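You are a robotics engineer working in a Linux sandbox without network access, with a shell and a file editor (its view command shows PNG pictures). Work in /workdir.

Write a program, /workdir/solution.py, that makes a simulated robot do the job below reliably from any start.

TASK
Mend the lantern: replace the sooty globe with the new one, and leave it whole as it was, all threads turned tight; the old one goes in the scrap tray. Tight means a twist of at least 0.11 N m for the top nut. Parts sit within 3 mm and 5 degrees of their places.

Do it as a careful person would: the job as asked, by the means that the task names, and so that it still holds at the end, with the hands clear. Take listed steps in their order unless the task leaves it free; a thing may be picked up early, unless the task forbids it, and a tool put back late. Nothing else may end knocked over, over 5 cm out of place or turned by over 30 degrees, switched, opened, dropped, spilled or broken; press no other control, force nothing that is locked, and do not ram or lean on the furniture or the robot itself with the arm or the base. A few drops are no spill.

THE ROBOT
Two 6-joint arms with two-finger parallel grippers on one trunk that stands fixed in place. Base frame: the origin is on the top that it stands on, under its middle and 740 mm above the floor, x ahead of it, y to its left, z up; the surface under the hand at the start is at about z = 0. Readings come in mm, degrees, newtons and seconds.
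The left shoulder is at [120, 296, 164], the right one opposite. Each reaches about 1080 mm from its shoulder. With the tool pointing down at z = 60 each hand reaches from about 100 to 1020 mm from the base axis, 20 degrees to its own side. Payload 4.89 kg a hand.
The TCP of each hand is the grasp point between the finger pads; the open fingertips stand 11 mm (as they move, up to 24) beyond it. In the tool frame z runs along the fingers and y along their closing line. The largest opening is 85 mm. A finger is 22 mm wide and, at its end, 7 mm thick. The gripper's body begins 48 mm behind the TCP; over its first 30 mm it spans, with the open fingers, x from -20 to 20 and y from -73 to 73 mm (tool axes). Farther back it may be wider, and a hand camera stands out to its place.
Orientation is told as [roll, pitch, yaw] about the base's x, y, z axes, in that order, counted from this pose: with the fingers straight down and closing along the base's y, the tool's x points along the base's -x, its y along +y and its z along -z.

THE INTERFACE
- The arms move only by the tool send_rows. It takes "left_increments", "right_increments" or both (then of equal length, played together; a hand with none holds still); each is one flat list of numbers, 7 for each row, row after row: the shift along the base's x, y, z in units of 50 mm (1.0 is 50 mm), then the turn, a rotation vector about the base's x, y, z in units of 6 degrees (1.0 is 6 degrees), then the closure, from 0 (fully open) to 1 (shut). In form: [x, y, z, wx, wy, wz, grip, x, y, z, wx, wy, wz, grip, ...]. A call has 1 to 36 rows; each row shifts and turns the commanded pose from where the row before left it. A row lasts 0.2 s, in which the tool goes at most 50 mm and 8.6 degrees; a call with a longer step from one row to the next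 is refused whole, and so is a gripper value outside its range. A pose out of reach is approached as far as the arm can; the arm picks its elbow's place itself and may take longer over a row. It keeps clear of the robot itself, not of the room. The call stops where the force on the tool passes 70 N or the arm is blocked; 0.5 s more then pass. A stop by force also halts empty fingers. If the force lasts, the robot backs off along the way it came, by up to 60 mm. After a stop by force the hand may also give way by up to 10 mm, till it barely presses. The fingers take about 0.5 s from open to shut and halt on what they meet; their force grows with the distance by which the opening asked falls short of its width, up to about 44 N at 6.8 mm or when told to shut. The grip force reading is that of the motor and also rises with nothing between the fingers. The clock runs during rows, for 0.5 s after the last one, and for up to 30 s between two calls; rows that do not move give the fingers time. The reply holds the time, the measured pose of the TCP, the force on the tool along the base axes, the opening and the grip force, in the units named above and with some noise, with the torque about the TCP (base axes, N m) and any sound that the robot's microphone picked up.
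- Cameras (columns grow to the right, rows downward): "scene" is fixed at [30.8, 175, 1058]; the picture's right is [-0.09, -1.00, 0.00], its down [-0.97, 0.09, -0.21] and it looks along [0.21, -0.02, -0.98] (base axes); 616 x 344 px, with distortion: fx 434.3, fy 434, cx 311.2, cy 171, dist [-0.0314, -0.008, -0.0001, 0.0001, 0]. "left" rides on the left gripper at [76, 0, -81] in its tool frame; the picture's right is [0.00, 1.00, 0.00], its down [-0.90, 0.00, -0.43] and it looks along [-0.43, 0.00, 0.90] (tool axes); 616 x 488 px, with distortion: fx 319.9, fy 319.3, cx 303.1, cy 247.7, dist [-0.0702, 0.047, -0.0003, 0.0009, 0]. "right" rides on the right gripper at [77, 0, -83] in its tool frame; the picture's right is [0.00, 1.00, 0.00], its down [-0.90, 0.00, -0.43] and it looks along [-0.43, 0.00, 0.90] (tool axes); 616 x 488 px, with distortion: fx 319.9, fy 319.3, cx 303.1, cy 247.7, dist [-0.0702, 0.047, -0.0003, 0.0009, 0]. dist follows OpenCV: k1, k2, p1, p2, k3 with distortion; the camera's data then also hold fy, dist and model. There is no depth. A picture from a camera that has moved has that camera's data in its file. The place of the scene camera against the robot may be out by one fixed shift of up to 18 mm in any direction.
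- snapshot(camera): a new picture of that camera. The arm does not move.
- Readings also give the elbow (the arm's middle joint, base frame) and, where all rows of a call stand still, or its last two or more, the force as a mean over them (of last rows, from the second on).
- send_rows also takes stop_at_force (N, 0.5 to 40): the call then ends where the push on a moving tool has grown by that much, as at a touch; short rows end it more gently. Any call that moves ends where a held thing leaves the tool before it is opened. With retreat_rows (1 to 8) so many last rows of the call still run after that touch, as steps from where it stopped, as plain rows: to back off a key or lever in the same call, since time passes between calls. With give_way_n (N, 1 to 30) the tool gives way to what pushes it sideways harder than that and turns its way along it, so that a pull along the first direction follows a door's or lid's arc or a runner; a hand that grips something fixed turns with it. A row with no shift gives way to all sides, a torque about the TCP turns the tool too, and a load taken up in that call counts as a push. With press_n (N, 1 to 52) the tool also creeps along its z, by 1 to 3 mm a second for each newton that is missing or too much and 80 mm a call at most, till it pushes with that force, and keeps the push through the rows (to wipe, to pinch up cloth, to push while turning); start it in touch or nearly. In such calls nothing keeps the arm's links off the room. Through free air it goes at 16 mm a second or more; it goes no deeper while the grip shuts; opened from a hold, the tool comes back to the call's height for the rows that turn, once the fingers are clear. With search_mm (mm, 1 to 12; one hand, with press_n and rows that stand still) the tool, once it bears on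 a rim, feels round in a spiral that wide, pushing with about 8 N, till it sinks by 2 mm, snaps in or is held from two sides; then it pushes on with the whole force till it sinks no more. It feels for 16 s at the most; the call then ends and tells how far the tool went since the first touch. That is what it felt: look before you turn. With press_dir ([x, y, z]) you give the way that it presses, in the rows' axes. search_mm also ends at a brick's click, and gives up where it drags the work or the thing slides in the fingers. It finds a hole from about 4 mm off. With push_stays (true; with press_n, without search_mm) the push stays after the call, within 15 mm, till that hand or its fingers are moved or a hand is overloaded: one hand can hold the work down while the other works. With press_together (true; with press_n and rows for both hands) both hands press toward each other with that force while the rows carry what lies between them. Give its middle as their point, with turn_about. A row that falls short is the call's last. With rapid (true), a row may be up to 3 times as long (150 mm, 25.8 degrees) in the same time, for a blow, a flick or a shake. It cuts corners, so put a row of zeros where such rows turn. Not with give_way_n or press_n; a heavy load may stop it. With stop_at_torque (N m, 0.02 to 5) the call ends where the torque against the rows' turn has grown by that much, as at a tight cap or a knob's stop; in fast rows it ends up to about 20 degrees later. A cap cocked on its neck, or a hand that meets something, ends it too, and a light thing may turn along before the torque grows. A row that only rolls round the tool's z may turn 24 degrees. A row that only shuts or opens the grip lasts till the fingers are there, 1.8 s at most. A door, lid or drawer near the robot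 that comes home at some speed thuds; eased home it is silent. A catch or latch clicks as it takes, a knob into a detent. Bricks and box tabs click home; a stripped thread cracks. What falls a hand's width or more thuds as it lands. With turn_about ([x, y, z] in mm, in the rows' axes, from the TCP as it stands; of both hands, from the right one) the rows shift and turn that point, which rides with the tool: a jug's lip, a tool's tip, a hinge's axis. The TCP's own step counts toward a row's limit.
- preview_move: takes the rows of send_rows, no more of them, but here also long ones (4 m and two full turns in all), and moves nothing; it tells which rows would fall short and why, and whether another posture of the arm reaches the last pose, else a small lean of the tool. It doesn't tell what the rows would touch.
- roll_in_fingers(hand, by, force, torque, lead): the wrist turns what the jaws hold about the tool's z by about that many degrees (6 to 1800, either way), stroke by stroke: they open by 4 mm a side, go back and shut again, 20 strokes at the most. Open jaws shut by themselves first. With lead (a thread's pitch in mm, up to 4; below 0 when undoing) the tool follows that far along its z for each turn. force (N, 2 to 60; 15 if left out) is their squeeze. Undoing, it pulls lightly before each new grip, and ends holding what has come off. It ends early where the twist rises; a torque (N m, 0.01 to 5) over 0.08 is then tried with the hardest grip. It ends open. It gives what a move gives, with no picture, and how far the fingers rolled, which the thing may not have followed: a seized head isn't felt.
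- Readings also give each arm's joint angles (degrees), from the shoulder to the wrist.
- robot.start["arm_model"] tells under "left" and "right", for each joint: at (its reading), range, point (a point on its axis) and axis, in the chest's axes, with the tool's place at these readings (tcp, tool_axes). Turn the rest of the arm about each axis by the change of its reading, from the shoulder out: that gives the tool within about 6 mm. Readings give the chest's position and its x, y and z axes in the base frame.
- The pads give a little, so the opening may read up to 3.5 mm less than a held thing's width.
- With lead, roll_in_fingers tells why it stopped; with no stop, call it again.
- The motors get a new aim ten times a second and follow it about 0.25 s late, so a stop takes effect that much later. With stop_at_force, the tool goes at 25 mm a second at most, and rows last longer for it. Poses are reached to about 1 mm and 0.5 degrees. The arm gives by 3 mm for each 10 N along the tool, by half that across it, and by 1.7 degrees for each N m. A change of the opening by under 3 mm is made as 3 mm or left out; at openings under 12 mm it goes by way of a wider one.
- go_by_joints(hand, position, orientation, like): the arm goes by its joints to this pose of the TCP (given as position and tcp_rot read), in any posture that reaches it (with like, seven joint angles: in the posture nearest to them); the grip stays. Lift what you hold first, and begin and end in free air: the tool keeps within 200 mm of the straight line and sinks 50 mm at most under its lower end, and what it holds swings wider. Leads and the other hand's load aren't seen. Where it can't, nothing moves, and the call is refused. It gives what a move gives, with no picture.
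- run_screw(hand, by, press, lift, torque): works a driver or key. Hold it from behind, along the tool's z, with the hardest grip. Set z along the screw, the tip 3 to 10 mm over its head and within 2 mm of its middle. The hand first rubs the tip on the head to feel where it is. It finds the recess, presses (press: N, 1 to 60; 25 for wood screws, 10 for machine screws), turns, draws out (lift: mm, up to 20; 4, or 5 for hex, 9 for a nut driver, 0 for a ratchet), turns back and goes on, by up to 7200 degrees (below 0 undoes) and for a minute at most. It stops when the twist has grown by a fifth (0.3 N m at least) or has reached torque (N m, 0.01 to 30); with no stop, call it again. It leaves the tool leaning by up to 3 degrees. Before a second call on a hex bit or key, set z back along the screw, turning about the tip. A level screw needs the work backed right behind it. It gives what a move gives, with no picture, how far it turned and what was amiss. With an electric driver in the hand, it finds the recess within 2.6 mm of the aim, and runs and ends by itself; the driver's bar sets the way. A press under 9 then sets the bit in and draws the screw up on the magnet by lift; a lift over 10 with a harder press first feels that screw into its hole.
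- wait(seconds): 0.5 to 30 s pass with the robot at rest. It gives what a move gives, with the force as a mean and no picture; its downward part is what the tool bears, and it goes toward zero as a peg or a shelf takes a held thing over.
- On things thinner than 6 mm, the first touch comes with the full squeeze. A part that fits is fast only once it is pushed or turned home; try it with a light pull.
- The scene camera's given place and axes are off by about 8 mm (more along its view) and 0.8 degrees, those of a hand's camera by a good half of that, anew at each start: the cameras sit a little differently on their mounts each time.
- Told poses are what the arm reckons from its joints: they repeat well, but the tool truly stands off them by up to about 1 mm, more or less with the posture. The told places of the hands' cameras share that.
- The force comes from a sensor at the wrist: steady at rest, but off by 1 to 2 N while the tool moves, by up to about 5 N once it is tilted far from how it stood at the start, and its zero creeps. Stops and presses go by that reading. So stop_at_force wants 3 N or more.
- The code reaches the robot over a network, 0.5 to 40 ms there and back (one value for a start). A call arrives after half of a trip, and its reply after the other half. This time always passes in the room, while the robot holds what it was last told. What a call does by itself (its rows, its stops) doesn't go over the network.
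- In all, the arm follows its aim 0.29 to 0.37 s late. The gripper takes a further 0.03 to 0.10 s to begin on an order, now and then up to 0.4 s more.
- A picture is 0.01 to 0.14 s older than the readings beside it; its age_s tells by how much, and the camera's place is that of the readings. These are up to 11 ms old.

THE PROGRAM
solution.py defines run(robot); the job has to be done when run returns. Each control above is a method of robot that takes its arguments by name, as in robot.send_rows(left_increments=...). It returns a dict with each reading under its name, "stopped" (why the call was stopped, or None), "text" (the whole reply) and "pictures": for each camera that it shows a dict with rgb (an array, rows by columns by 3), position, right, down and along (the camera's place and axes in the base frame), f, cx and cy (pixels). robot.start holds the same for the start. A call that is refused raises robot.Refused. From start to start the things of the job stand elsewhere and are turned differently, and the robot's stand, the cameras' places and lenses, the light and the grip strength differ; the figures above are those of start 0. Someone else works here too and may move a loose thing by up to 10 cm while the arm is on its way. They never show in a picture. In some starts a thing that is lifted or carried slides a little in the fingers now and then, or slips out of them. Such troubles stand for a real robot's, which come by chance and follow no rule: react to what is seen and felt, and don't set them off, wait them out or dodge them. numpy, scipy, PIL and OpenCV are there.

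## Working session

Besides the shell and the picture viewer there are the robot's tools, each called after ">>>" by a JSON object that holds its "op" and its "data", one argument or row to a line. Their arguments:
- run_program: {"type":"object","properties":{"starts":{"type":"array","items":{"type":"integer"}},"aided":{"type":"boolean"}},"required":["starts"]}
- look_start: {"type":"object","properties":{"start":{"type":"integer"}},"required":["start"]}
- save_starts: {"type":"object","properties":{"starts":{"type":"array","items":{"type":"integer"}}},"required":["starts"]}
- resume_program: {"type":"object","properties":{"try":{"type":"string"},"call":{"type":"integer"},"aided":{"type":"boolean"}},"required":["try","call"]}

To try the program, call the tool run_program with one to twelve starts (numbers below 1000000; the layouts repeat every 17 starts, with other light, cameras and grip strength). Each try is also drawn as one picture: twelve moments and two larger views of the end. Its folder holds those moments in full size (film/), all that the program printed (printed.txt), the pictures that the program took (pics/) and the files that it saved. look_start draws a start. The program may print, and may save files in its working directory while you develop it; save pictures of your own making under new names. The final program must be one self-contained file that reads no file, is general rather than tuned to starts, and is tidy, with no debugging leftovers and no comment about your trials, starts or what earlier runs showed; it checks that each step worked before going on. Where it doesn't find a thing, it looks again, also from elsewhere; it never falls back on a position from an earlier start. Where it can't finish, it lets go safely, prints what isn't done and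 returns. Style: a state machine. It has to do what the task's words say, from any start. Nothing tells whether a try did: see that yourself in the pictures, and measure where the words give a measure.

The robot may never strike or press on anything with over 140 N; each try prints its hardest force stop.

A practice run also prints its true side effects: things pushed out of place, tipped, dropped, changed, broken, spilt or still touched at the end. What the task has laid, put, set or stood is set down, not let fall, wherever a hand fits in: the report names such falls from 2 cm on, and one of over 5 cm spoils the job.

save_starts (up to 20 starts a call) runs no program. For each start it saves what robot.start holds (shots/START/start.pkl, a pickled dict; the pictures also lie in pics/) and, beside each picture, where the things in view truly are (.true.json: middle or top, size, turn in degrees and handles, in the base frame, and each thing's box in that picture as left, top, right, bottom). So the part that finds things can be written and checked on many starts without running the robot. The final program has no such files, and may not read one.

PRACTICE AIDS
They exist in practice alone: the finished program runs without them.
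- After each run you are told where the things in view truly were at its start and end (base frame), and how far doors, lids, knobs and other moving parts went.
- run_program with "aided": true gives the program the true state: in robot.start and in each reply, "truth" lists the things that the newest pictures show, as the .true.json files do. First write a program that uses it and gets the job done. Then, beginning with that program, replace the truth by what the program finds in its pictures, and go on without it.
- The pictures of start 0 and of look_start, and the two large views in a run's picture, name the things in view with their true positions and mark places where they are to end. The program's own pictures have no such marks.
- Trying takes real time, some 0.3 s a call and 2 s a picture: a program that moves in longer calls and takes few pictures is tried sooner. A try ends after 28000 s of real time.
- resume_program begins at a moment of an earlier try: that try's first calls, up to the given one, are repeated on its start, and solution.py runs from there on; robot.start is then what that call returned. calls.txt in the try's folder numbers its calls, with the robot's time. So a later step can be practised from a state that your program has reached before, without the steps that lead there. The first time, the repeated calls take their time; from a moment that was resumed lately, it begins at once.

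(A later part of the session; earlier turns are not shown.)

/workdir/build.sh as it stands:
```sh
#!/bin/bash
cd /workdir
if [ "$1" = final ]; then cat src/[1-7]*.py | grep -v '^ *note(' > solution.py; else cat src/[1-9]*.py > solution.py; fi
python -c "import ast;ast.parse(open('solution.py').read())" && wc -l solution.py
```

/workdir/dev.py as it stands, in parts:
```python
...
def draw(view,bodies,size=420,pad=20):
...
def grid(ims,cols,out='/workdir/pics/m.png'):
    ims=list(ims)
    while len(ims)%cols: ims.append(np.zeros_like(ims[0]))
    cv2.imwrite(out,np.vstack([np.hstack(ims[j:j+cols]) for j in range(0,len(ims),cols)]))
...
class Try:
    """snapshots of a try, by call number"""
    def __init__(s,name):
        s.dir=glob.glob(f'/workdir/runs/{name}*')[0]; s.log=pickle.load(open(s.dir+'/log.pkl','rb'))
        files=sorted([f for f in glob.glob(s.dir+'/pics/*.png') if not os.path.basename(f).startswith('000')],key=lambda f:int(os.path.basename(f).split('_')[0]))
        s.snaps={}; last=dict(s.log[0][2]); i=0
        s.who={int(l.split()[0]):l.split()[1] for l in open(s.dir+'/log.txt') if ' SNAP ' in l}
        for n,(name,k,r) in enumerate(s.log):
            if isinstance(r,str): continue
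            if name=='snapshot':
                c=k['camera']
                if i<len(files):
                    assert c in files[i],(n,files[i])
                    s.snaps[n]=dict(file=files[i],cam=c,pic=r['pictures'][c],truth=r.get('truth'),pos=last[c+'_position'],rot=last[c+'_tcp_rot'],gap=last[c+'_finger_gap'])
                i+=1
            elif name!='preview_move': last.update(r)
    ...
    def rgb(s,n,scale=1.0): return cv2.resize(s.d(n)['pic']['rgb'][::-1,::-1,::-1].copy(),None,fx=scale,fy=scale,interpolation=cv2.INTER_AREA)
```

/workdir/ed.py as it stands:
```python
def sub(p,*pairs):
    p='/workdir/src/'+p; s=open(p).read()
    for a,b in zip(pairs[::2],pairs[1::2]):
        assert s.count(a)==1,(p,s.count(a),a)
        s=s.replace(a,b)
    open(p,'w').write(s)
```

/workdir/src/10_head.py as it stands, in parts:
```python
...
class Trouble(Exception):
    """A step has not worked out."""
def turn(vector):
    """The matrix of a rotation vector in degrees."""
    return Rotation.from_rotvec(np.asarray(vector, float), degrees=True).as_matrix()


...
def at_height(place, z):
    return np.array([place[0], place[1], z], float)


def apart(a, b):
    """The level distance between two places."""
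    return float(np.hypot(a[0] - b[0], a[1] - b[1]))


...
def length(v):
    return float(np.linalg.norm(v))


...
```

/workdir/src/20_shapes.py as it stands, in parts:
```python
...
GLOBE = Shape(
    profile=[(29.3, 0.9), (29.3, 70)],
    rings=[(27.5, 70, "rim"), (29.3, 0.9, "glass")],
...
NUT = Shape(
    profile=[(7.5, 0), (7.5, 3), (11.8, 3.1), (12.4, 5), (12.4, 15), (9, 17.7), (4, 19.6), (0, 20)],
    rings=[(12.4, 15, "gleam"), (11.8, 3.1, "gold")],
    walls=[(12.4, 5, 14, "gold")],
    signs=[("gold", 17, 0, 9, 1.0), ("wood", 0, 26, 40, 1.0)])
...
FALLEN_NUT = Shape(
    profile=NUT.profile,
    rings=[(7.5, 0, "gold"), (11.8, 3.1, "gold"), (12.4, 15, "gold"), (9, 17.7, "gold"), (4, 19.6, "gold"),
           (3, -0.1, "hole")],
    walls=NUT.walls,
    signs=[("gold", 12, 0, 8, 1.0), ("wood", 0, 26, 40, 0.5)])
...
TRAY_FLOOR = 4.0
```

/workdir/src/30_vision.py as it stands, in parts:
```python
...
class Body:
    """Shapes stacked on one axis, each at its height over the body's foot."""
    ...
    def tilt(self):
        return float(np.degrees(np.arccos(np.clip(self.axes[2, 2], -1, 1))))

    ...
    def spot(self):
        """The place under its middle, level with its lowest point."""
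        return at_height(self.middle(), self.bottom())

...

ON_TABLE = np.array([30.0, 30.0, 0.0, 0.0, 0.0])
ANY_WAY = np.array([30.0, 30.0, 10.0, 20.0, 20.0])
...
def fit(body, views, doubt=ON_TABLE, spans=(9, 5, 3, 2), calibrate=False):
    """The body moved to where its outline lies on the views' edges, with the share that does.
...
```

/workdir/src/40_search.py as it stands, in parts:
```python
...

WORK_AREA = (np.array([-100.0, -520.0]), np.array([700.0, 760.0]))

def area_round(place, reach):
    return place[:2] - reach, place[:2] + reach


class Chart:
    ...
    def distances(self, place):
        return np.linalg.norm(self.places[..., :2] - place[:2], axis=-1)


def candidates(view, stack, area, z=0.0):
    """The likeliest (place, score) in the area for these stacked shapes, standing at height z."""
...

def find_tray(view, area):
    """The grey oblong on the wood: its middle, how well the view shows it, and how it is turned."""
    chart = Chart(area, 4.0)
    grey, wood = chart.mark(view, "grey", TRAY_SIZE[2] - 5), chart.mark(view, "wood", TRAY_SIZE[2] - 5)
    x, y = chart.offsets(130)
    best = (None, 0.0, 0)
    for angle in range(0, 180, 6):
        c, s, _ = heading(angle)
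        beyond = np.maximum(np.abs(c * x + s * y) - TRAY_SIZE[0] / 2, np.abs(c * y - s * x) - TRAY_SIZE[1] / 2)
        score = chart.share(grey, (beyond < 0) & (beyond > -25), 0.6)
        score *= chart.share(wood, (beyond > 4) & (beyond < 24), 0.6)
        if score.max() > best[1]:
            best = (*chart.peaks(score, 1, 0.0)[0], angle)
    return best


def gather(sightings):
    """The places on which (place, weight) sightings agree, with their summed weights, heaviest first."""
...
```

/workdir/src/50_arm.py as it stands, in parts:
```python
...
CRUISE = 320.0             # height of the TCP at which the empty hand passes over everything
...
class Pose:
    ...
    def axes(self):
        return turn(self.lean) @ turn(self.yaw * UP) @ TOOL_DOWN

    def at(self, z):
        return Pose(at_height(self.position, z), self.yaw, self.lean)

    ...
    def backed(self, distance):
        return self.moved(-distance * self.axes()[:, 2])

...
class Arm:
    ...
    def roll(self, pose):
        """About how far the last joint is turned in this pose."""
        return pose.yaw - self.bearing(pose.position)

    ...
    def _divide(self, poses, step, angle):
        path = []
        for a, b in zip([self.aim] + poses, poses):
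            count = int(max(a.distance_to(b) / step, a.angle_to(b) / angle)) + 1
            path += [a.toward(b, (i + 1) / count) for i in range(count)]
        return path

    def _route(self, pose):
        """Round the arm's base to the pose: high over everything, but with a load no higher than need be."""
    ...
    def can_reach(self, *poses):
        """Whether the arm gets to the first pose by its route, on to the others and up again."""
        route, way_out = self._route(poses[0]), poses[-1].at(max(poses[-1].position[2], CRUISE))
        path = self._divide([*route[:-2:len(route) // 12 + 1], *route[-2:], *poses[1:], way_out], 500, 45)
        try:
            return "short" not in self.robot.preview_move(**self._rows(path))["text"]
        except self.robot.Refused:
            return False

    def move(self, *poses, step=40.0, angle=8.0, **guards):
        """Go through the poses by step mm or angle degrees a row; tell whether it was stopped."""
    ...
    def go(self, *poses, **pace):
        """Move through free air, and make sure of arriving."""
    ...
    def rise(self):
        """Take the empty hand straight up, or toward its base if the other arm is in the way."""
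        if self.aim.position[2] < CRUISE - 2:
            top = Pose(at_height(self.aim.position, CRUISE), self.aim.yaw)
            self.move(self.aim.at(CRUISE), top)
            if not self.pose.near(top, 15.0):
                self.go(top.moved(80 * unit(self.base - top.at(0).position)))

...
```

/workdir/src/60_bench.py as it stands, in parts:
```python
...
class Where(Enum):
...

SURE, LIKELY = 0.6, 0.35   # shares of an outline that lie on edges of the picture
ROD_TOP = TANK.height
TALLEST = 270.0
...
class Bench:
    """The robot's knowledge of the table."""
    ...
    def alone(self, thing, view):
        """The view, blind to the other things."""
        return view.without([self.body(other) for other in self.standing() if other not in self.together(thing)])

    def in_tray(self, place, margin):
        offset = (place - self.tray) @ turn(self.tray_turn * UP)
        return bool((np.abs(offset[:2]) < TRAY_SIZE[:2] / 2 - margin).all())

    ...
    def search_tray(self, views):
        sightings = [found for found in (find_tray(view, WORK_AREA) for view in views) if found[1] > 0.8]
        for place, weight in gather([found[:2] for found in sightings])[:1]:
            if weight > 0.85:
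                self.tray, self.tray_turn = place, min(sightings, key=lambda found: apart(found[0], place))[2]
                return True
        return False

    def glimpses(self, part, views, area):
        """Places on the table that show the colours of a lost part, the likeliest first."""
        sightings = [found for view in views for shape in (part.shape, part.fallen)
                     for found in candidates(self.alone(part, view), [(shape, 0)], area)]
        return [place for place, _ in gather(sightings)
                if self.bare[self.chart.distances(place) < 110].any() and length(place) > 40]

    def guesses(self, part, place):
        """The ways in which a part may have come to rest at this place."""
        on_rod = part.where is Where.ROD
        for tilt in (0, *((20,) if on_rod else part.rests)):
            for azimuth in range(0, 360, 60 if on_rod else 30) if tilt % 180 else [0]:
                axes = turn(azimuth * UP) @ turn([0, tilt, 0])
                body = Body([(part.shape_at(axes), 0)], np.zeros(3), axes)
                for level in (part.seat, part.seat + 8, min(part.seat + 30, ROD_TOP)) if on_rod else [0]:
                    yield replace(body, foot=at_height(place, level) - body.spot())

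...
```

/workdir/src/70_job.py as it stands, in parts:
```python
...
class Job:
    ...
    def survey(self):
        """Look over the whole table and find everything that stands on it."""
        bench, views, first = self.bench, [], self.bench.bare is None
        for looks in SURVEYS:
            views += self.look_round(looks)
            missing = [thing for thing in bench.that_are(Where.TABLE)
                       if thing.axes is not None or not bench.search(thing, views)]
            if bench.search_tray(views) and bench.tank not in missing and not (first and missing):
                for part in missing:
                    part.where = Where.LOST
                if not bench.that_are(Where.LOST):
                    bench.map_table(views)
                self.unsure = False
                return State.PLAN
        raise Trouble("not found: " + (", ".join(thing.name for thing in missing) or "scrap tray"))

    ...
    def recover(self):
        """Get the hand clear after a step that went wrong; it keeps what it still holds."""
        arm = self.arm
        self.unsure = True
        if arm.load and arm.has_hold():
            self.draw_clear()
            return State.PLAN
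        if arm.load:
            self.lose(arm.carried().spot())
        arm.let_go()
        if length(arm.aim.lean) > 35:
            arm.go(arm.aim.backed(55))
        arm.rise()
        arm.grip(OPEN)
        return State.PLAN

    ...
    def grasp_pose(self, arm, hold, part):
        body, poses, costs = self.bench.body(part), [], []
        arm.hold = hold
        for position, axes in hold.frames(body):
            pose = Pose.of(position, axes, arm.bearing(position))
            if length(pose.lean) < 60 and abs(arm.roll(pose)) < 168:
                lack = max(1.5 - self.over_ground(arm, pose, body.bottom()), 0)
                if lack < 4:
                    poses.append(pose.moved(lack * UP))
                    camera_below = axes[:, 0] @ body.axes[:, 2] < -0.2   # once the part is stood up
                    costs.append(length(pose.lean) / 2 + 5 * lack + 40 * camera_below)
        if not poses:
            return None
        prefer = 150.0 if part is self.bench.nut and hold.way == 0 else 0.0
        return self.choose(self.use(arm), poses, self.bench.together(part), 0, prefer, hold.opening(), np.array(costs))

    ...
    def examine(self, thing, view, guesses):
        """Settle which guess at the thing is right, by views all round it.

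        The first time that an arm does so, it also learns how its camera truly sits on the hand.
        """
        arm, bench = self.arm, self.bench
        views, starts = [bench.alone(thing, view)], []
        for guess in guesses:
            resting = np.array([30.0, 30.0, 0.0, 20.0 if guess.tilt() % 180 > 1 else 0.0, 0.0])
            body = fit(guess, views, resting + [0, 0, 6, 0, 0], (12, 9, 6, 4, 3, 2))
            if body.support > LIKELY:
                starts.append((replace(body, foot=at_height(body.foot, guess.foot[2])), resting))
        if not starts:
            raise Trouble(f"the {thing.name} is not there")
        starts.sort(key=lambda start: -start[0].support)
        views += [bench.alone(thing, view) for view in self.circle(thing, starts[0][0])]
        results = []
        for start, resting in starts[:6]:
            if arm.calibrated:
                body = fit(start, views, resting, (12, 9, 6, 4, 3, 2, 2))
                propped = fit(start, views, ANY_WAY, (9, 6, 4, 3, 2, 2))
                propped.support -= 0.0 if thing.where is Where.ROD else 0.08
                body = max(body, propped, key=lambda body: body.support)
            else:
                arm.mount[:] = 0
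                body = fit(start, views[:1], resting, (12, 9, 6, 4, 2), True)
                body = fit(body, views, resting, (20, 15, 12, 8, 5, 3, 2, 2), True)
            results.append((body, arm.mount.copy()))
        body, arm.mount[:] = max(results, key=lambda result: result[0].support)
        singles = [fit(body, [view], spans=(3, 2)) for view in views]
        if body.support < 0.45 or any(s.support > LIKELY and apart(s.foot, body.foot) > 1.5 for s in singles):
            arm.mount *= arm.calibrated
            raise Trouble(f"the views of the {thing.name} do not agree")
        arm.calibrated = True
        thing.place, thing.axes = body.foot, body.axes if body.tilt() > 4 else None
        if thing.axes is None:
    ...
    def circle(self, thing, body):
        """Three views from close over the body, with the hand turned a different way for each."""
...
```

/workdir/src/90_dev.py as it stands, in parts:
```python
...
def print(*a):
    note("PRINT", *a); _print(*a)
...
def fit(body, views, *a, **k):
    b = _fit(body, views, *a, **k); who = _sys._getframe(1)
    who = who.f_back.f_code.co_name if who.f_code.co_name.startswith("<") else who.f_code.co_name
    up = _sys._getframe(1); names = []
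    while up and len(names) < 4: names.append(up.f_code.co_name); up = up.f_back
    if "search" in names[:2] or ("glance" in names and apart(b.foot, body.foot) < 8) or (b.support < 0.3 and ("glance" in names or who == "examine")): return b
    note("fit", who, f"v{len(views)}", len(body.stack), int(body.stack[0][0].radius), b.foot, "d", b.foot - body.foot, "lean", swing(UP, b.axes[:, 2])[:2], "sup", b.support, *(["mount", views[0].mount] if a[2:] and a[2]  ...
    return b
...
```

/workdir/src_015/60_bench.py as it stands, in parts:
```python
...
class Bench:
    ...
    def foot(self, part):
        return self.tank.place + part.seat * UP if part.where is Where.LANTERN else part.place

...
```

View /workdir/pics/m.png

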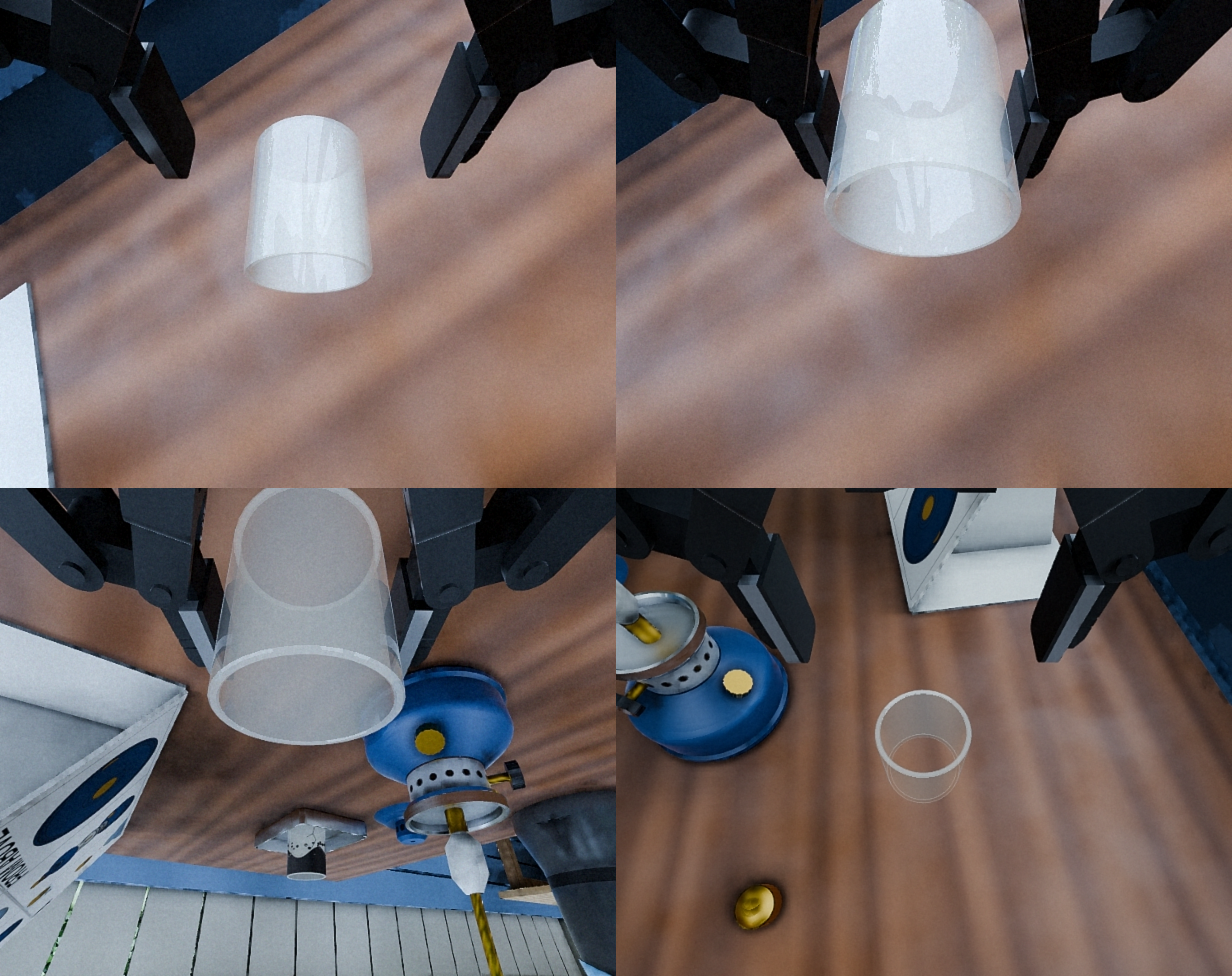

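```bash
cd /workdir && python - <<'EOF'
from ed import sub
sub('20_shapes.py','profile=[(29.3, 0.9), (29.3, 70)],','profile=[(29.3, 0), (29.3, 70)],')
sub('30_vision.py','''ON_TABLE = np''','''ON_TABLE = np''')
sub('40_search.py','''def find_tray(view, area):''','''def resting(body):
    """The doubt of a body that rests on a level top: it may be anywhere and, if it lies, turned any way."""
    return ON_TABLE + [0, 0, 0, 20 if 1 < body.tilt() < 179 else 0, 0]


def try_guesses(guesses, view):
    """Those guesses whose outline the view bears out, each moved to fit; the best first."""
    fits = [(fit(guess, [view], resting(guess) + [0, 0, 6, 0, 0], (12, 9, 6, 4, 3, 2)), guess) for guess in guesses]
    found = [replace(body, foot=at_height(body.foot, guess.foot[2])) for body, guess in fits if body.support > LIKELY]
    return sorted(found, key=lambda body: -body.support)


def find_tray(view, area):''',
'''WORK_AREA = ''','''SURE, LIKELY = 0.6, 0.35   # shares of an outline that lie on edges of the picture
WORK_AREA = ''')
sub('60_bench.py','''SURE, LIKELY = 0.6, 0.35   # shares of an outline that lie on edges of the picture
''','',
'''        """Places on the table that show the colours of a lost part, the likeliest first."""
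        sightings = [found for view in views for shape in (part.shape, part.fallen)
                     for found in candidates(self.alone(part, view), [(shape, 0)], area)]
        return [place for place, _ in gather(sightings)
                if self.bare[self.chart.distances(place) < 110].any() and length(place) > 40]
''','''        """Places on the table that show the colours and the outline of a lost part, the likeliest first."""
        sightings = []
        for view in views:
            view = self.alone(part, view)
            marks = [found for shape in (part.shape, part.fallen) for found in candidates(view, [(shape, 0)], area)]
            for place, _ in gather(marks):
                for body in try_guesses(list(self.guesses(part, place)), view)[:1]:
                    sightings.append((body.spot(), body.support ** 3))
        note("glimpses", [(place[:2].round(), round(weight, 2)) for place, weight in gather(sightings)[:5]])
        return [place for place, weight in gather(sightings)
                if weight > 0.1 and self.bare[self.chart.distances(place) < 110].any()]
''',
'''                for level in (part.seat, part.seat + 8, min(part.seat + 30, ROD_TOP)) if on_rod else [0]:''',
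'''                for level in (part.seat, part.seat + 8, min(part.seat + 30, ROD_TOP)) if on_rod else [floor]:''',
'''        on_rod = part.where is Where.ROD
''','''        on_rod, floor = part.where is Where.ROD, TRAY_FLOOR if self.in_tray(place, 0) else 0
''')
sub('70_job.py','''        views, starts = [bench.alone(thing, view)], []
        for guess in guesses:
            resting = np.array([30.0, 30.0, 0.0, 20.0 if guess.tilt() % 180 > 1 else 0.0, 0.0])
            body = fit(guess, views, resting + [0, 0, 6, 0, 0], (12, 9, 6, 4, 3, 2))
            if body.support > LIKELY:
                starts.append((replace(body, foot=at_height(body.foot, guess.foot[2])), resting))
        if not starts:
            raise Trouble(f"the {thing.name} is not there")
        starts.sort(key=lambda start: -start[0].support)
        views += [bench.alone(thing, view) for view in self.circle(thing, starts[0][0])]
        results = []
        for start, resting in starts[:6]:
            if arm.calibrated:
                body = fit(start, views, resting, (12, 9, 6, 4, 3, 2, 2))
''','''        views = [bench.alone(thing, view)]
        starts = try_guesses(guesses, views[0])
        if not starts:
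            raise Trouble(f"the {thing.name} is not there")
        views += [bench.alone(thing, view) for view in self.circle(thing, starts[0])]
        results = []
        for start in starts[:6]:
            if arm.calibrated:
                body = fit(start, views, resting(start), (12, 9, 6, 4, 3, 2, 2))
''','''                body = fit(start, views[:1], resting, (12, 9, 6, 4, 2), True)
                body = fit(body, views, resting, (20, 15, 12, 8, 5, 3, 2, 2), True)
''','''                body = fit(start, views[:1], resting(start), (12, 9, 6, 4, 2), True)
                body = fit(body, views, resting(start), (20, 15, 12, 8, 5, 3, 2, 2), True)
''',
'''            if length(pose.lean) < 60 and abs(arm.roll(pose)) < 168:''','''            if axes[2, 2] < -0.5 and abs(arm.roll(pose)) < 168:''',
'''            arm.go(arm.aim.backed(55))
        arm.rise()''','''            arm.move(arm.aim.backed(55))
        arm.rise()''',
'''            if bench.search_tray(views) and bench.tank not in missing and not (first and missing):''',
'''            tray_found = bench.search_tray(views)
            if bench.tank not in missing and (not first or tray_found and not missing):''')
sub('50_arm.py','''        route, way_out = self._route(poses[0]), poses[-1].at(max(poses[-1].position[2], CRUISE))
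        path = self._divide([*route[:-2:len(route) // 12 + 1], *route[-2:], *poses[1:], way_out], 500, 45)
''','''        route, back = self._route(poses[0]), poses[-1].backed(55)
        way_out = [back, back.at(CRUISE)] if back.position[2] < CRUISE else []
        path = self._divide([*route[:-2:len(route) // 12 + 1], *route[-2:], *poses[1:], *way_out], 500, 45)
''')
sub('90_dev.py','''if "search" in names[:2] or''','''if "try_guesses" in names[:2] or "search" in names[:2] or''')
EOF
cat > offl.py <<'EOF'
from dev import *
import time
def note(*a): print('   ',*a)
for f in ('50_arm.py','60_bench.py'): exec(compile(open('/workdir/src/'+f).read(),f,'exec'))
NAMES={'lantern tank':'tank','new globe':'new','lantern hood':'hood','top nut':'nut','sooty globe':'old'}
def bench_at(t,n,lost):
    """a bench with all but the lost part at their last true places"""
    b=Bench(); b.bare=np.ones(b.chart.places.shape[:2],bool); last={}
    for k in sorted(t.snaps):
        if k>n+12: break
        for x in t.snaps[k]['truth'] or []:
            if 'centre' in x: last[x['name']]=x
    b.tray=at_height(last['scrap tray']['centre'],0); b.tray_turn=last['scrap tray']['yaw']
    b.tank.place=at_height(last['lantern tank']['centre'],0)
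    for name,attr in NAMES.items():
        p=getattr(b,attr)
        if attr=='tank' or name not in last: continue
        c=np.array(last[name]['centre'])
        if attr==lost: p.where=Where.LOST; print('truth',c,last[name]['tilt'])
        elif apart(c,b.tank.place)<5: p.where=Where.LANTERN
        else: p.where=Where.TABLE; p.place=at_height(c,0)
    return b,getattr(b,lost)
def mounts(t):
    m={}
    for l in open(t.dir+'/log.txt'):
        if ' SNAP ' in l: cam=l.split(' SNAP ')[1].split()[0]
        if 'EXAMINED' in l: m[cam]=np.array(l.rsplit('[',1)[1].strip().rstrip(']').split(),float)
    return m
EOF
python - <<'EOF'
from offl import *
t=Try('018_start13'); m=mounts(t)
for ns,lost,area in (([594],'new',area_round(np.array([356,-22,0.]),160)),([606,610,613,617],'new',WORK_AREA),([n for n in t.snaps if 905<n<925],'nut',WORK_AREA),([n for n in t.snaps if 391<n<412][:4],'new',WORK_AREA),([n for n in t.snaps if 209<n<230][:4],'old',WORK_AREA),([n for n in t.snaps if 130<n<150][:4],'hood',WORK_AREA)):
    b,p=bench_at(t,ns[0],lost); t0=time.time()
    b.glimpses(p,[t.view(n,m[t.snaps[n]['cam']]) for n in ns],area); print(ns,lost,round(time.time()-t0,1))
t=Try('018_start1'); m=mounts(t); ns=list(t.snaps)[-8:-4]
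b,p=bench_at(t,ns[0],'hood'); b.glimpses(p,[t.view(n,m.get(t.snaps[n]['cam'])) for n in ns],WORK_AREA)
grid([t.rgb(n,0.8) for n in ns[1:3]],2)
EOF
```

```text
truth [351. -31.  35.] 180
    glimpses [(array([350., -31.]), 1.0), (array([502.,  56.]), 0.61)]
[594] new 1.4
truth [351. -31.  35.] 180
    glimpses [(array([351., -33.]), 4.65), (array([486., 400.]), 1.04), (array([160., 630.]), 1.0), (array([403., 379.]), 0.46), (array([469., 377.]), 0.45)]
[606, 610, 613, 617] new 6.4
truth [226. 439.  13.] 90
    glimpses [(array([224., 440.]), 1.4), (array([567.,  90.]), 0.26)]
[910, 914, 917, 921] nut 2.0
truth [ 69. 175.  29.] 90
    glimpses [(array([ 70., 173.]), 7.79), (array([425., 359.]), 0.5), (array([569., 136.]), 0.5), (array([472., 380.]), 0.45), (array([444., 446.]), 0.38)]
[397, 401, 404, 408] new 7.1
truth [196.  37.  29.] 90
    glimpses [(array([195.,  37.]), 6.17), (array([599., 139.]), 0.61), (array([  8., -14.]), 0.46), (array([419., 362.]), 0.41), (array([ 52., 253.]), 0.41)]
[215, 219, 222, 226] old 6.4
truth [292. 380.  20.] 0
    glimpses [(array([292., 380.]), 7.0), (array([102., 347.]), 0.59), (array([ 83., 385.]), 0.26), (array([ 352., -467.]), 0.1), (array([ 619., -192.]), 0.08)]
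[135, 139, 142, 146] hood 3.2
truth [288. 135. 165.] 0
    glimpses [(array([151., 150.]), 1.51), (array([171., 212.]), 0.69), (array([192., 197.]), 0.42), (array([ 514., -281.]), 0.35), (array([ 568., -228.]), 0.24)]
```

View /workdir/pics/m.png

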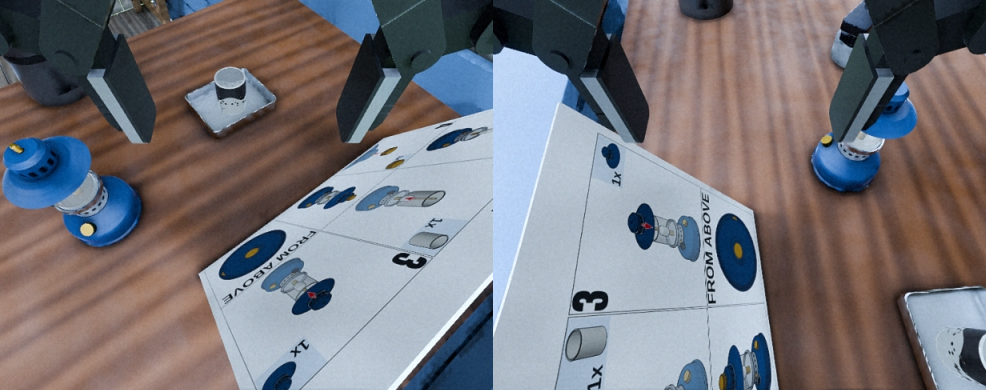

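```bash
cd /workdir && sed -i "s|s.dir=glob.glob(f'/workdir/runs/{name}\*')\[0\]|s.dir=sorted(glob.glob(f'/workdir/runs/{name}*'))[0]|" dev.py && python - <<'EOF'
from offl import *
t=Try('018_start1'); m=mounts(t); ns=list(t.snaps)[-8:-4]
b,p=bench_at(t,ns[0],'hood'); b.glimpses(p,[t.view(n,m.get(t.snaps[n]['cam'])) for n in ns],WORK_AREA)
grid([t.rgb(n,0.9) for n in ns[1:3]],2)
EOF
grep "PRINT\|EXAMINED" runs/018_start1/log.txt runs/018_start14/log.txt -h | cut -c8-110 | grep -v "survey: not"
```

```text
truth [172. 213.  34.] 17
    glimpses [(array([173., 218.]), 2.18), (array([189., 179.]), 0.25), (array([ 75., 329.]), 0.15), (array([-87., -18.]), 0.1), (array([ 85., 692.]), 0.1)]
 EXAMINED lantern Where.TABLE [206.69  11.56  97.  ] 0.00 [0. 0. 1.] 0.87 [ 1.81  1.59 -0.18  0.12  0.0
 PRINT DROP top nut high [370. -50. 214.] 15
 PRINT plan: the part has slipped out of the left hand
 EXAMINED top nut Where.TABLE [275.68  39.76  10.  ] 0.00 [0. 0. 1.] 0.94 [ 1.81  1.59 -0.18  0.12  0.0
 PRINT DROP hood high [ 330. -110.  229.] 27
 PRINT plan: the part has slipped out of the left hand
 EXAMINED hood Where.TABLE [315.95 -96.    19.5 ] 0.00 [0. 0. 1.] 0.95 [ 1.81  1.59 -0.18  0.12  0.01 -
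 PRINT DROP sooty globe high [445.   5. 197.] 35
 PRINT plan: the part has slipped out of the left hand
 EXAMINED sooty globe Where.TABLE [ 561.94 -167.58   34.1 ] 0.00 [0. 0. 1.] 1.00 [ 1.81  1.59 -0.18  0.
 PRINT DROP new globe lantern [210.  19. 276.] 0
 PRINT plan: the part has slipped out of the left hand
 EXAMINED new globe Where.ROD [207.76   9.84 118.51] 0.17 [ 0. -0.  1.] 0.59 [ 1.81  1.59 -0.18  0.12  
 PRINT DROP new globe lantern [216.  32. 276.] 0
 PRINT plan: the part has slipped out of the left hand
 EXAMINED new globe Where.ROD [208.27  11.35 118.77] 0.94 [0.02 0.   1.  ] 0.57 [ 1.81  1.59 -0.18  0.1
 PRINT DROP hood lantern [203.  38. 248.] 0
 PRINT plan: the part has slipped out of the left hand
 PRINT Not done: the hood is not in its place; the top nut is not in its place; the top nut is not know
 EXAMINED lantern Where.TABLE [206.3   46.45  97.  ] 0.00 [0. 0. 1.] 0.82 [-1.3  -0.8  -0.59 -0.22  0.3
 PRINT DROP top nut side [380.  30. 117.] 75
 PRINT plan: the part has slipped out of the left hand
 EXAMINED top nut Where.TABLE [418.13 -49.22  10.  ] 0.00 [0. 0. 1.] 0.77 [-1.3  -0.8  -0.59 -0.22  0.3
 PRINT DROP hood side [345. 150. 130.] 0
 PRINT plan: the part has slipped out of the left hand
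 EXAMINED hood Where.TABLE [348.51 156.7   19.5 ] 0.00 [0. 0. 1.] 0.97 [-1.3  -0.8  -0.59 -0.22  0.31 -
 PRINT DROP sooty globe high [475.  60. 183.] 19
 PRINT plan: the part has slipped out of the left hand
 EXAMINED sooty globe Where.TABLE [549.84  21.36  29.3 ] 90.00 [-0.9   0.43  0.  ] 0.73 [-1.3  -0.8  -0
 EXAMINED sooty globe Where.TABLE [478.58  47.56  34.1 ] 0.00 [0. 0. 1.] 0.98 [-1.3  -0.8  -0.59 -0.22 
 EXAMINED lantern Where.TABLE [206.96  45.57  97.  ] 0.00 [0. 0. 1.] 0.83 [-1.21 -0.92 -8.43  0.45  0.4
 PRINT DROP new globe high [ 160. -105.  258.] 38
 PRINT plan: the part has slipped out of the left hand
 EXAMINED new globe Where.TABLE [ 178.76 -148.94   34.1 ] 0.00 [0. 0. 1.] 0.99 [-1.3  -0.8  -0.59 -0.22
 PRINT DROP new globe high [ 160. -105.  195.] 25
 PRINT plan: the part has slipped out of the left hand
 EXAMINED new globe Where.TABLE [ 214.29 -231.05   29.3 ] 90.00 [-0.41  0.91  0.  ] 0.81 [-1.3  -0.8  -
 EXAMINED new globe Where.TABLE [ 164.65 -113.62   34.1 ] 0.00 [0. 0. 1.] 0.94 [-1.3  -0.8  -0.59 -0.22
 PRINT DROP hood high [375.  80. 231.] 24
 PRINT plan: the part has slipped out of the left hand
 EXAMINED hood Where.TABLE [363.5   84.14  19.5 ] 0.00 [0. 0. 1.] 0.94 [-1.3  -0.8  -0.59 -0.22  0.31 -
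 PRINT DROP top nut side [345. 150. 117.] 0
 PRINT plan: the part has slipped out of the left hand
 EXAMINED top nut Where.TABLE [387.88 202.34  10.  ] 0.00 [0. 0. 1.] 0.96 [-1.3  -0.8  -0.59 -0.22  0.3
 PRINT Not done: the top nut is not in its place; the top nut is not known to be tight.
```

View /workdir/pics/m.png

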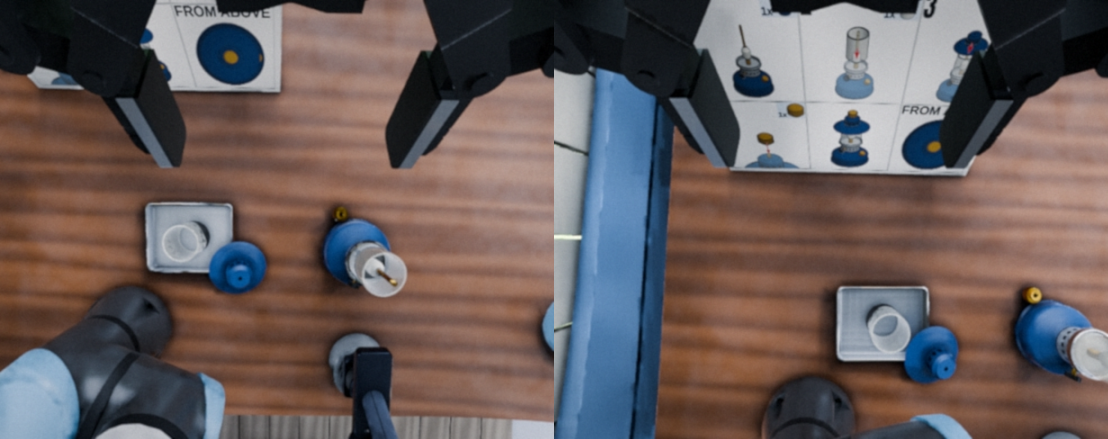

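```bash
cd /workdir && ./build.sh
```

```text
1770 solution.py
```

>>> {"op": "run_program", "data": {
  "starts": [18,20,21,22,24,25,28,33],
  "aided": true
}}

```text
start 18: the program ran to its end; ended at 513 s after 302 calls; force stops 0; side effects: none; picture: runs/019_start18/film.png
truly, at the start (base frame, mm): lantern tank middle [205.0, 12.0, 97.0], turned -112.0 degrees; new globe middle [341.0, -254.0, 35.0], turned -153.0 degrees; lantern hood middle [205.0, 12.0, 165.0], turned -112.0 degrees; top nut middle [205.0, 12.0, 194.0], turned -112.0 degrees; sooty globe middle [205.0, 12.0, 119.0], turned -112.0 degrees; scrap tray top [230.0, 300.0, 4.0], turned -90.0 degrees; lantern leaflet middle [582.0, 356.0, 133.0], turned -91.0 degrees
truly, at the end (base frame, mm): lantern tank middle [209.0, 10.0, 97.0], turned -104.0 degrees; new globe middle [209.0, 10.0, 119.0], turned -148.0 degrees; lantern hood middle [209.0, 10.0, 164.0], turned -143.0 degrees; top nut middle [209.0, 10.0, 194.0], turned 86.0 degrees; sooty globe middle [226.0, 299.0, 39.0], turned 174.0 degrees; scrap tray top [230.0, 300.0, 4.0], turned -90.0 degrees; lantern leaflet middle [582.0, 356.0, 133.0], turned -91.0 degrees; scrap tray middle [230.0, 300.0, 13.0], turned -90.0 degrees
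The lantern is mended.
303 calls 945 s

start 20: the program ran to its end; ended at 1196 s after 702 calls; force stops 0; side effects: none; picture: runs/019_start20/film.png
truly, at the start (base frame, mm): lantern tank middle [161.0, 127.0, 97.0], turned -91.0 degrees; new globe middle [204.0, -34.0, 35.0], turned 99.0 degrees; lantern hood middle [161.0, 127.0, 165.0], turned -91.0 degrees; top nut middle [161.0, 127.0, 194.0], turned -91.0 degrees; sooty globe middle [161.0, 127.0, 119.0], turned -91.0 degrees; scrap tray top [280.0, 450.0, 4.0], turned -90.0 degrees; scrap tray middle [280.0, 450.0, 13.0], turned -90.0 degrees
truly, at the end (base frame, mm): lantern tank middle [162.0, 126.0, 97.0], turned -90.0 degrees; new globe middle [162.0, 126.0, 119.0], turned 113.0 degrees; lantern hood middle [162.0, 126.0, 165.0], turned -96.0 degrees; top nut middle [279.0, -4.0, 10.0], turned 61.0 degrees; lantern leaflet middle [619.0, 384.0, 133.0], turned -106.0 degrees
park: the part has slipped out of the left hand
run_down: the fingers have missed the top nut
park: the part has slipped out of the left hand
thread: the nut does not catch the thread
thread: the nut does not catch the thread
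thread: the nut does not catch the thread
thread: the nut does not catch the thread
Not done: the top nut is not in its place; the top nut is not known to be tight.
703 calls 1851 s

start 21: the program ran to its end; ended at 549 s after 318 calls; force stops 0; side effects: none; picture: runs/019_start21/film.png
truly, at the start (base frame, mm): lantern tank middle [223.0, 199.0, 97.0], turned -165.0 degrees; new globe middle [141.0, 48.0, 35.0], turned 125.0 degrees; lantern hood middle [223.0, 199.0, 165.0], turned -165.0 degrees; top nut middle [223.0, 199.0, 194.0], turned -165.0 degrees; sooty globe middle [223.0, 199.0, 119.0], turned -165.0 degrees; scrap tray top [445.0, 403.0, 4.0], turned -135.0 degrees; lantern leaflet middle [623.0, 162.0, 133.0], turned -117.0 degrees; scrap tray middle [445.0, 403.0, 13.0], turned -135.0 degrees
truly, at the end (base frame, mm): lantern tank middle [221.0, 195.0, 97.0], turned -168.0 degrees; new globe middle [220.0, 195.0, 119.0], turned 152.0 degrees; lantern hood middle [221.0, 194.0, 164.0], turned 165.0 degrees; top nut middle [221.0, 195.0, 194.0], turned -84.0 degrees; sooty globe middle [449.0, 402.0, 39.0], turned -147.0 degrees; scrap tray top [445.0, 403.0, 4.0], turned -135.0 degrees; scrap tray middle [445.0, 403.0, 13.0], turned -135.0 degrees
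The lantern is mended.
319 calls 1038 s

start 22: the program ran to its end; ended at 639 s after 371 calls; force stops 0; side effects: none; picture: runs/019_start22/film.png
truly, at the start (base frame, mm): lantern tank middle [337.0, 168.0, 97.0], turned -169.0 degrees; new globe middle [164.0, 102.0, 35.0], turned -106.0 degrees; lantern hood middle [337.0, 168.0, 165.0], turned -169.0 degrees; top nut middle [337.0, 168.0, 194.0], turned -169.0 degrees; scrap tray top [445.0, 403.0, 4.0], turned -135.0 degrees
truly, at the end (base frame, mm): lantern tank middle [338.0, 173.0, 97.0], turned -167.0 degrees; lantern hood middle [339.0, 173.0, 164.0], turned -159.0 degrees; top nut middle [338.0, 173.0, 194.0], turned -76.0 degrees; sooty globe middle [449.0, 399.0, 39.0], turned -161.0 degrees; scrap tray top [445.0, 403.0, 4.0], turned -135.0 degrees; scrap tray middle [445.0, 403.0, 13.0], turned -135.0 degrees
park: the part has slipped out of the left hand
The lantern is mended.
372 calls 1141 s

start 24: the program ran to its end; ended at 520 s after 287 calls; force stops 0; side effects: none; picture: runs/019_start24/film.png
truly, at the start (base frame, mm): lantern tank middle [40.0, 153.0, 97.0], turned -113.0 degrees; new globe middle [251.0, 69.0, 35.0], turned -57.0 degrees; lantern hood middle [40.0, 153.0, 165.0], turned -113.0 degrees; top nut middle [40.0, 153.0, 194.0], turned -113.0 degrees; sooty globe middle [40.0, 153.0, 119.0], turned -113.0 degrees; scrap tray top [375.0, 332.0, 4.0], turned -135.0 degrees; scrap tray middle [375.0, 332.0, 13.0], turned -135.0 degrees
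truly, at the end (base frame, mm): lantern tank middle [47.0, 153.0, 97.0], turned -115.0 degrees; new globe middle [47.0, 153.0, 119.0], turned -80.0 degrees; lantern hood middle [47.0, 153.0, 164.0], turned -113.0 degrees; top nut middle [47.0, 153.0, 194.0], turned 85.0 degrees; sooty globe middle [378.0, 331.0, 39.0], turned -58.0 degrees; scrap tray top [375.0, 332.0, 4.0], turned -135.0 degrees; scrap tray middle [375.0, 332.0, 13.0], turned -135.0 degrees
The lantern is mended.
288 calls 988 s

start 25: the program ran to its end; ended at 513 s after 291 calls; force stops 0; side effects: none; picture: runs/019_start25/film.png
truly, at the start (base frame, mm): lantern tank middle [216.0, 108.0, 97.0], turned -68.0 degrees; new globe middle [99.0, -43.0, 35.0], turned 29.0 degrees; lantern hood middle [216.0, 108.0, 165.0], turned -68.0 degrees; top nut middle [216.0, 108.0, 194.0], turned -68.0 degrees; scrap tray top [375.0, 332.0, 4.0], turned -135.0 degrees; lantern leaflet middle [572.0, 24.0, 133.0], turned -148.0 degrees
truly, at the end (base frame, mm): lantern tank middle [220.0, 110.0, 97.0], turned -68.0 degrees; lantern hood middle [220.0, 110.0, 164.0], turned -87.0 degrees; top nut middle [220.0, 110.0, 194.0], turned 96.0 degrees; sooty globe middle [375.0, 331.0, 39.0], turned -39.0 degrees; scrap tray top [375.0, 332.0, 4.0], turned -135.0 degrees; scrap tray middle [375.0, 332.0, 13.0], turned -135.0 degrees
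The lantern is mended.
292 calls 952 s

start 28: the program ran to its end; ended at 524 s after 291 calls; force stops 0; side effects: none; picture: runs/019_start28/film.png
truly, at the start (base frame, mm): lantern tank middle [273.0, 1.0, 97.0], turned -154.0 degrees; new globe middle [102.0, 90.0, 35.0], turned 52.0 degrees; lantern hood middle [273.0, 1.0, 165.0], turned -154.0 degrees; top nut middle [273.0, 1.0, 194.0], turned -154.0 degrees; scrap tray top [375.0, 332.0, 4.0], turned -135.0 degrees; lantern leaflet middle [650.0, 211.0, 133.0], turned -149.0 degrees; scrap tray middle [375.0, 332.0, 13.0], turned -135.0 degrees
truly, at the end (base frame, mm): lantern tank middle [271.0, 1.0, 97.0], turned -154.0 degrees; lantern hood middle [272.0, 1.0, 164.0], turned -152.0 degrees; top nut middle [271.0, 1.0, 194.0], turned 74.0 degrees; sooty globe middle [374.0, 332.0, 39.0], turned -130.0 degrees; scrap tray top [375.0, 332.0, 4.0], turned -135.0 degrees; scrap tray middle [375.0, 332.0, 13.0], turned -135.0 degrees
The lantern is mended.
292 calls 987 s

start 33: the program ran to its end; ended at 919 s after 635 calls; force stops 0; side effects: none; picture: runs/019_start33/film.png
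truly, at the start (base frame, mm): lantern tank middle [249.0, -3.0, 97.0], turned -67.0 degrees; new globe middle [140.0, -173.0, 35.0], turned -132.0 degrees; lantern hood middle [249.0, -3.0, 165.0], turned -67.0 degrees; top nut middle [249.0, -3.0, 194.0], turned -67.0 degrees; scrap tray top [375.0, 332.0, 4.0], turned -135.0 degrees; lantern leaflet middle [670.0, 185.0, 133.0], turned -137.0 degrees; scrap tray middle [375.0, 332.0, 13.0], turned -135.0 degrees
truly, at the end (base frame, mm): lantern tank middle [248.0, -3.0, 97.0], turned -67.0 degrees; lantern hood middle [249.0, -3.0, 165.0], turned -63.0 degrees; top nut middle [203.0, -53.0, 13.0], turned 52.0 degrees; sooty globe middle [374.0, 333.0, 39.0], turned -43.0 degrees; scrap tray middle [375.0, 332.0, 13.0], turned -135.0 degrees
thread: the part has slipped out of the left hand
take: the top nut is not as it was
take: the fingers do not get round the top nut
take: the fingers do not get round the top nut
take: the fingers do not get round the top nut
take: no hand can get at the top nut
take: the fingers do not get round the top nut
Not done: the top nut is not in its place; the top nut is not known to be tight.
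636 calls 1301 s
```

```bash
cd /workdir && grep "PRINT\|EXAMINED" runs/019_start20/log.txt -n | cut -c1-120; grep -o "^[0-9]* \|nut\[[^]]*\]y-*[0-9]*t[0-9]*" runs/019_start20/log.txt | awk '/^[0-9]/{n=$1} /nut/{if($0!=p)print n,$0; p=$0}' | head -40 | tr '\n' ';'
```

```text
41:      * EXAMINED lantern Where.TABLE [162.69 125.91  97.  ] 0.00 [0. 0. 1.] 0.85 [ 0.75 -2.05 -5.99 -0.15  0.45  0.02
118:      * PRINT park: the part has slipped out of the left hand
178:      * EXAMINED top nut Where.TABLE [501.68  53.18  11.27] 1.11 [ 0.02 -0.01  1.  ] 0.74 [ 0.75 -2.05 -5.99 -0.15  
339:      * EXAMINED lantern Where.TABLE [162.9  126.34  97.  ] 0.00 [0. 0. 1.] 0.88 [ 2.62 -1.77 -3.49  0.03 -0.04  0.2
401:      * PRINT run_down: the fingers have missed the top nut
461:      * EXAMINED top nut Where.TABLE [286.85 126.85  12.4 ] 90.00 [-0.19 -0.98  0.  ] 0.70 [ 0.75 -2.05 -5.99 -0.15 
481:      * PRINT park: the part has slipped out of the left hand
525:      * EXAMINED top nut Where.TABLE [337.87 197.56  10.65] 1.17 [-0.01 -0.02  1.  ] 0.84 [ 0.75 -2.05 -5.99 -0.15  
586:      * PRINT thread: the nut does not catch the thread
670:      * PRINT thread: the nut does not catch the thread
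750:      * PRINT thread: the nut does not catch the thread
838:      * PRINT thread: the nut does not catch the thread
852:      * PRINT Not done: the top nut is not in its place; the top nut is not known to be tight.
4 nut[161.0, 127.0, 194.0]y-91t0;102 nut[162.0, 126.0, 209.0]y-90t0;110 nut[500.0, 54.0, 10.0]y133t180;288 nut[500.0, 55.0, 22.0]y134t180;292 nut[163.0, 126.0, 212.0]y169t180;300 nut[163.0, 126.0, 213.0]y170t180;318 nut[285.0, 128.0, 13.0]y-15t90;393 nut[286.0, 128.0, 24.0]y-10t90;402 nut[336.0, 198.0, 10.0]y-168t180;431 nut[286.0, 233.0, 10.0]y-163t180;446 nut[287.0, 232.0, 22.0]y-163t180;450 nut[163.0, 127.0, 215.0]y168t180;452 nut[162.0, 126.0, 209.0]y168t180;460 nut[162.0, 126.0, 214.0]y168t180;468 nut[162.0, 124.0, 215.0]y168t180;478 nut[334.0, 154.0, 35.0]y-110t180;483 nut[334.0, 154.0, 10.0]y-110t180;515 nut[334.0, 154.0, 22.0]y-110t180;519 nut[164.0, 127.0, 215.0]y-124t180;522 nut[163.0, 125.0, 209.0]y-124t180;530 nut[163.0, 125.0, 214.0]y-125t180;538 nut[163.0, 124.0, 215.0]y-124t180;550 nut[203.0, -44.0, 36.0]y-75t180;555 nut[203.0, -44.0, 10.0]y-76t180;588 nut[204.0, -44.0, 21.0]y-75t180;592 nut[164.0, 126.0, 216.0]y-60t180;594 nut[162.0, 125.0, 210.0]y-60t180;602 nut[162.0, 125.0, 213.0]y-60t180;610 nut[163.0, 123.0, 216.0]y-60t180;620 nut[335.0, 155.0, 37.0]y22t179;625 nut[335.0, 155.0, 10.0]y22t180;658 nut[336.0, 155.0, 22.0]y21t179;662 nut[165.0, 127.0, 216.0]y6t179;665 nut[163.0, 126.0, 210.0]y6t179;673 nut[163.0, 126.0, 215.0]y2t179;683 nut[163.0, 124.0, 214.0]y2t179;695 nut[278.0, -5.0, 35.0]y61t179;700 nut[279.0, -4.0, 10.0]y61t180;
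```

```bash
cd /workdir && sed -n 160,178p runs/019_start20/log.txt | grep "v4" | cut -c1-140; python lg.py 019_start20 293 303 170 | grep -v " \* f\| \* l"; python - <<'EOF'
from offl import *
t=Try('019_start20'); m=mounts(t)
ns=[n for n in t.snaps if 110<n<150 and 'find_at' in t.who[n]]; print(ns)
ims=[]
COL['grey']=(255,0,0)
for n in ns[-4:]:
    v=t.view(n,m['left']); 
    ims.append(draw(v,[Body([(FALLEN_NUT,0)],np.array([501.5,53.3,20]),turn([180,0,0]))],300,12))
for n in ns[-4:]:
    v=t.view(n,m['left']); 
    ims.append(draw(v,[Body([(NUT,0)],np.array([501.5,53.3,1.3]))],300,12))
t=Try('018_start14'); m=mounts(t)
ns=[n for n in t.snaps if 'find_at' in t.who[n]][-4:]; print(ns)
for n in ns:
    v=t.view(n,m['left']); 
    ims.append(draw(v,[Body([(NUT,0)],np.array([387.9,202.3,0]))],300,12))
grid(ims,4)
EOF
```

```text
      * fit examine v4 1 12 [501.87  53.1    0.  ] d [-0.43  0.1   0.  ] lean [0. 0.] sup 0.73
      * fit examine v4 1 12 [501.5   53.24   1.27] d [-0.8   0.24  1.27] lean [0.3  1.07] sup 0.82
      * fit examine v4 1 12 [501.91  53.02  20.  ] d [-0.19  0.25  0.  ] lean [-0.  0.] sup 0.64
      * fit examine v4 1 12 [502.2   52.43  21.18] d [ 0.11 -0.34  1.18] lean [-143.89 -100.3 ] sup 0.77
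      * fit examine v4 1 12 [508.99  51.13  12.4 ] d [-3.25 -0.68  0.  ] lean [-20.2 -87.7] sup 0.30
      * fit examine v4 1 12 [507.85  53.2    5.95] d [-4.39  1.39 -6.45] lean [  0.94 -42.25] sup 0.54
      * fit examine v4 1 12 [508.15  56.87  12.4 ] d [-2.42  0.38  0.  ] lean [ 46.46 -77.08] sup 0.33
      * fit examine v4 1 12 [508.1   54.88   5.61] d [-2.47 -1.62 -6.79] lean [ 10.88 -43.07] sup 0.57
      * fit examine v4 1 12 [504.56  43.99  12.4 ] d [0.48 0.1  0.  ] lean [-85.99 -26.57] sup 0.31
      * fit examine v4 1 12 [504.39  46.65   7.52] d [ 0.3   2.76 -4.88] lean [-47.57 -19.12] sup 0.54
      * fit examine v4 1 12 [498.45  63.59  12.4 ] d [-1.2   1.49  0.  ] lean [85.71 27.46] sup 0.31
      * fit examine v4 1 12 [499.44  60.15  18.3 ] d [-0.2  -1.96  5.9 ] lean [122.97  41.58] sup 0.39
293 485.3 thread/line_up/settle r x2 [163.4,126.5,227.4] [0.4,-0.1,-145.3] F[0.6,-0.4,-1.1] T0.01 g24.4/19.3
294 486.3 thread/settle r x2 [163.4,126.5,227.6] [0.4,-0.1,-145.3] F[0.6,-0.1,-1.3] T0.02 g24.4/19.4
295 488.1 thread/feel r x17 {saf: 3.5} [163.3,126.6,224.0] [0.4,-0.1,-145.3] F[0.4,0.2,-0.3] T0.01 g24.4/19.9 STOP 6 force on
296 493.9 thread/stroke r x26 {press_n: 4,sat: 0.08} [163.2,126.1,224.0] [0.3,0.0,-84.6] F[0.1,0.4,2.6] T0.02 g24.4/19.9
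297 497.3 thread/holds_fast/feel r x14 {saf: 3.0} [163.4,126.1,229.3] [0.3,0.0,-84.2] F[1.2,0.2,-1.9] T0.01 g24.4/20.3
298 505.2 thread/line_up/tr r x36 [163.2,125.8,232.7] [0.1,0.3,-168.2] F[1.0,-0.1,-1.6] T0.01 g24.4/19.6
299 506.8 thread/line_up/tr r x5 [163.2,125.8,232.9] [0.2,0.3,-144.7] F[-0.3,0.0,-1.6] T-0.02 g24.4/19.7
300 thread..past_load SNAP nut[163,126,213]y170t180
301 508.0 thread/line_up/settle r x2 [163.4,126.0,227.9] [0.2,0.3,-144.7] F[0.2,0.4,-1.0] T0.01 g24.4/19.9
302 509.0 thread/line_up/settle r x2 [163.5,126.0,228.7] [0.2,0.3,-144.7] F[0.3,0.1,-0.8] T0.0 g24.4/19.6
303 510.0 thread/settle r x2 [164.6,126.1,228.4] [0.2,0.3,-144.7] F[-0.1,-0.1,-1.1] T0.01 g24.4/19.2
[127, 148]
[661, 665, 667, 669]
```

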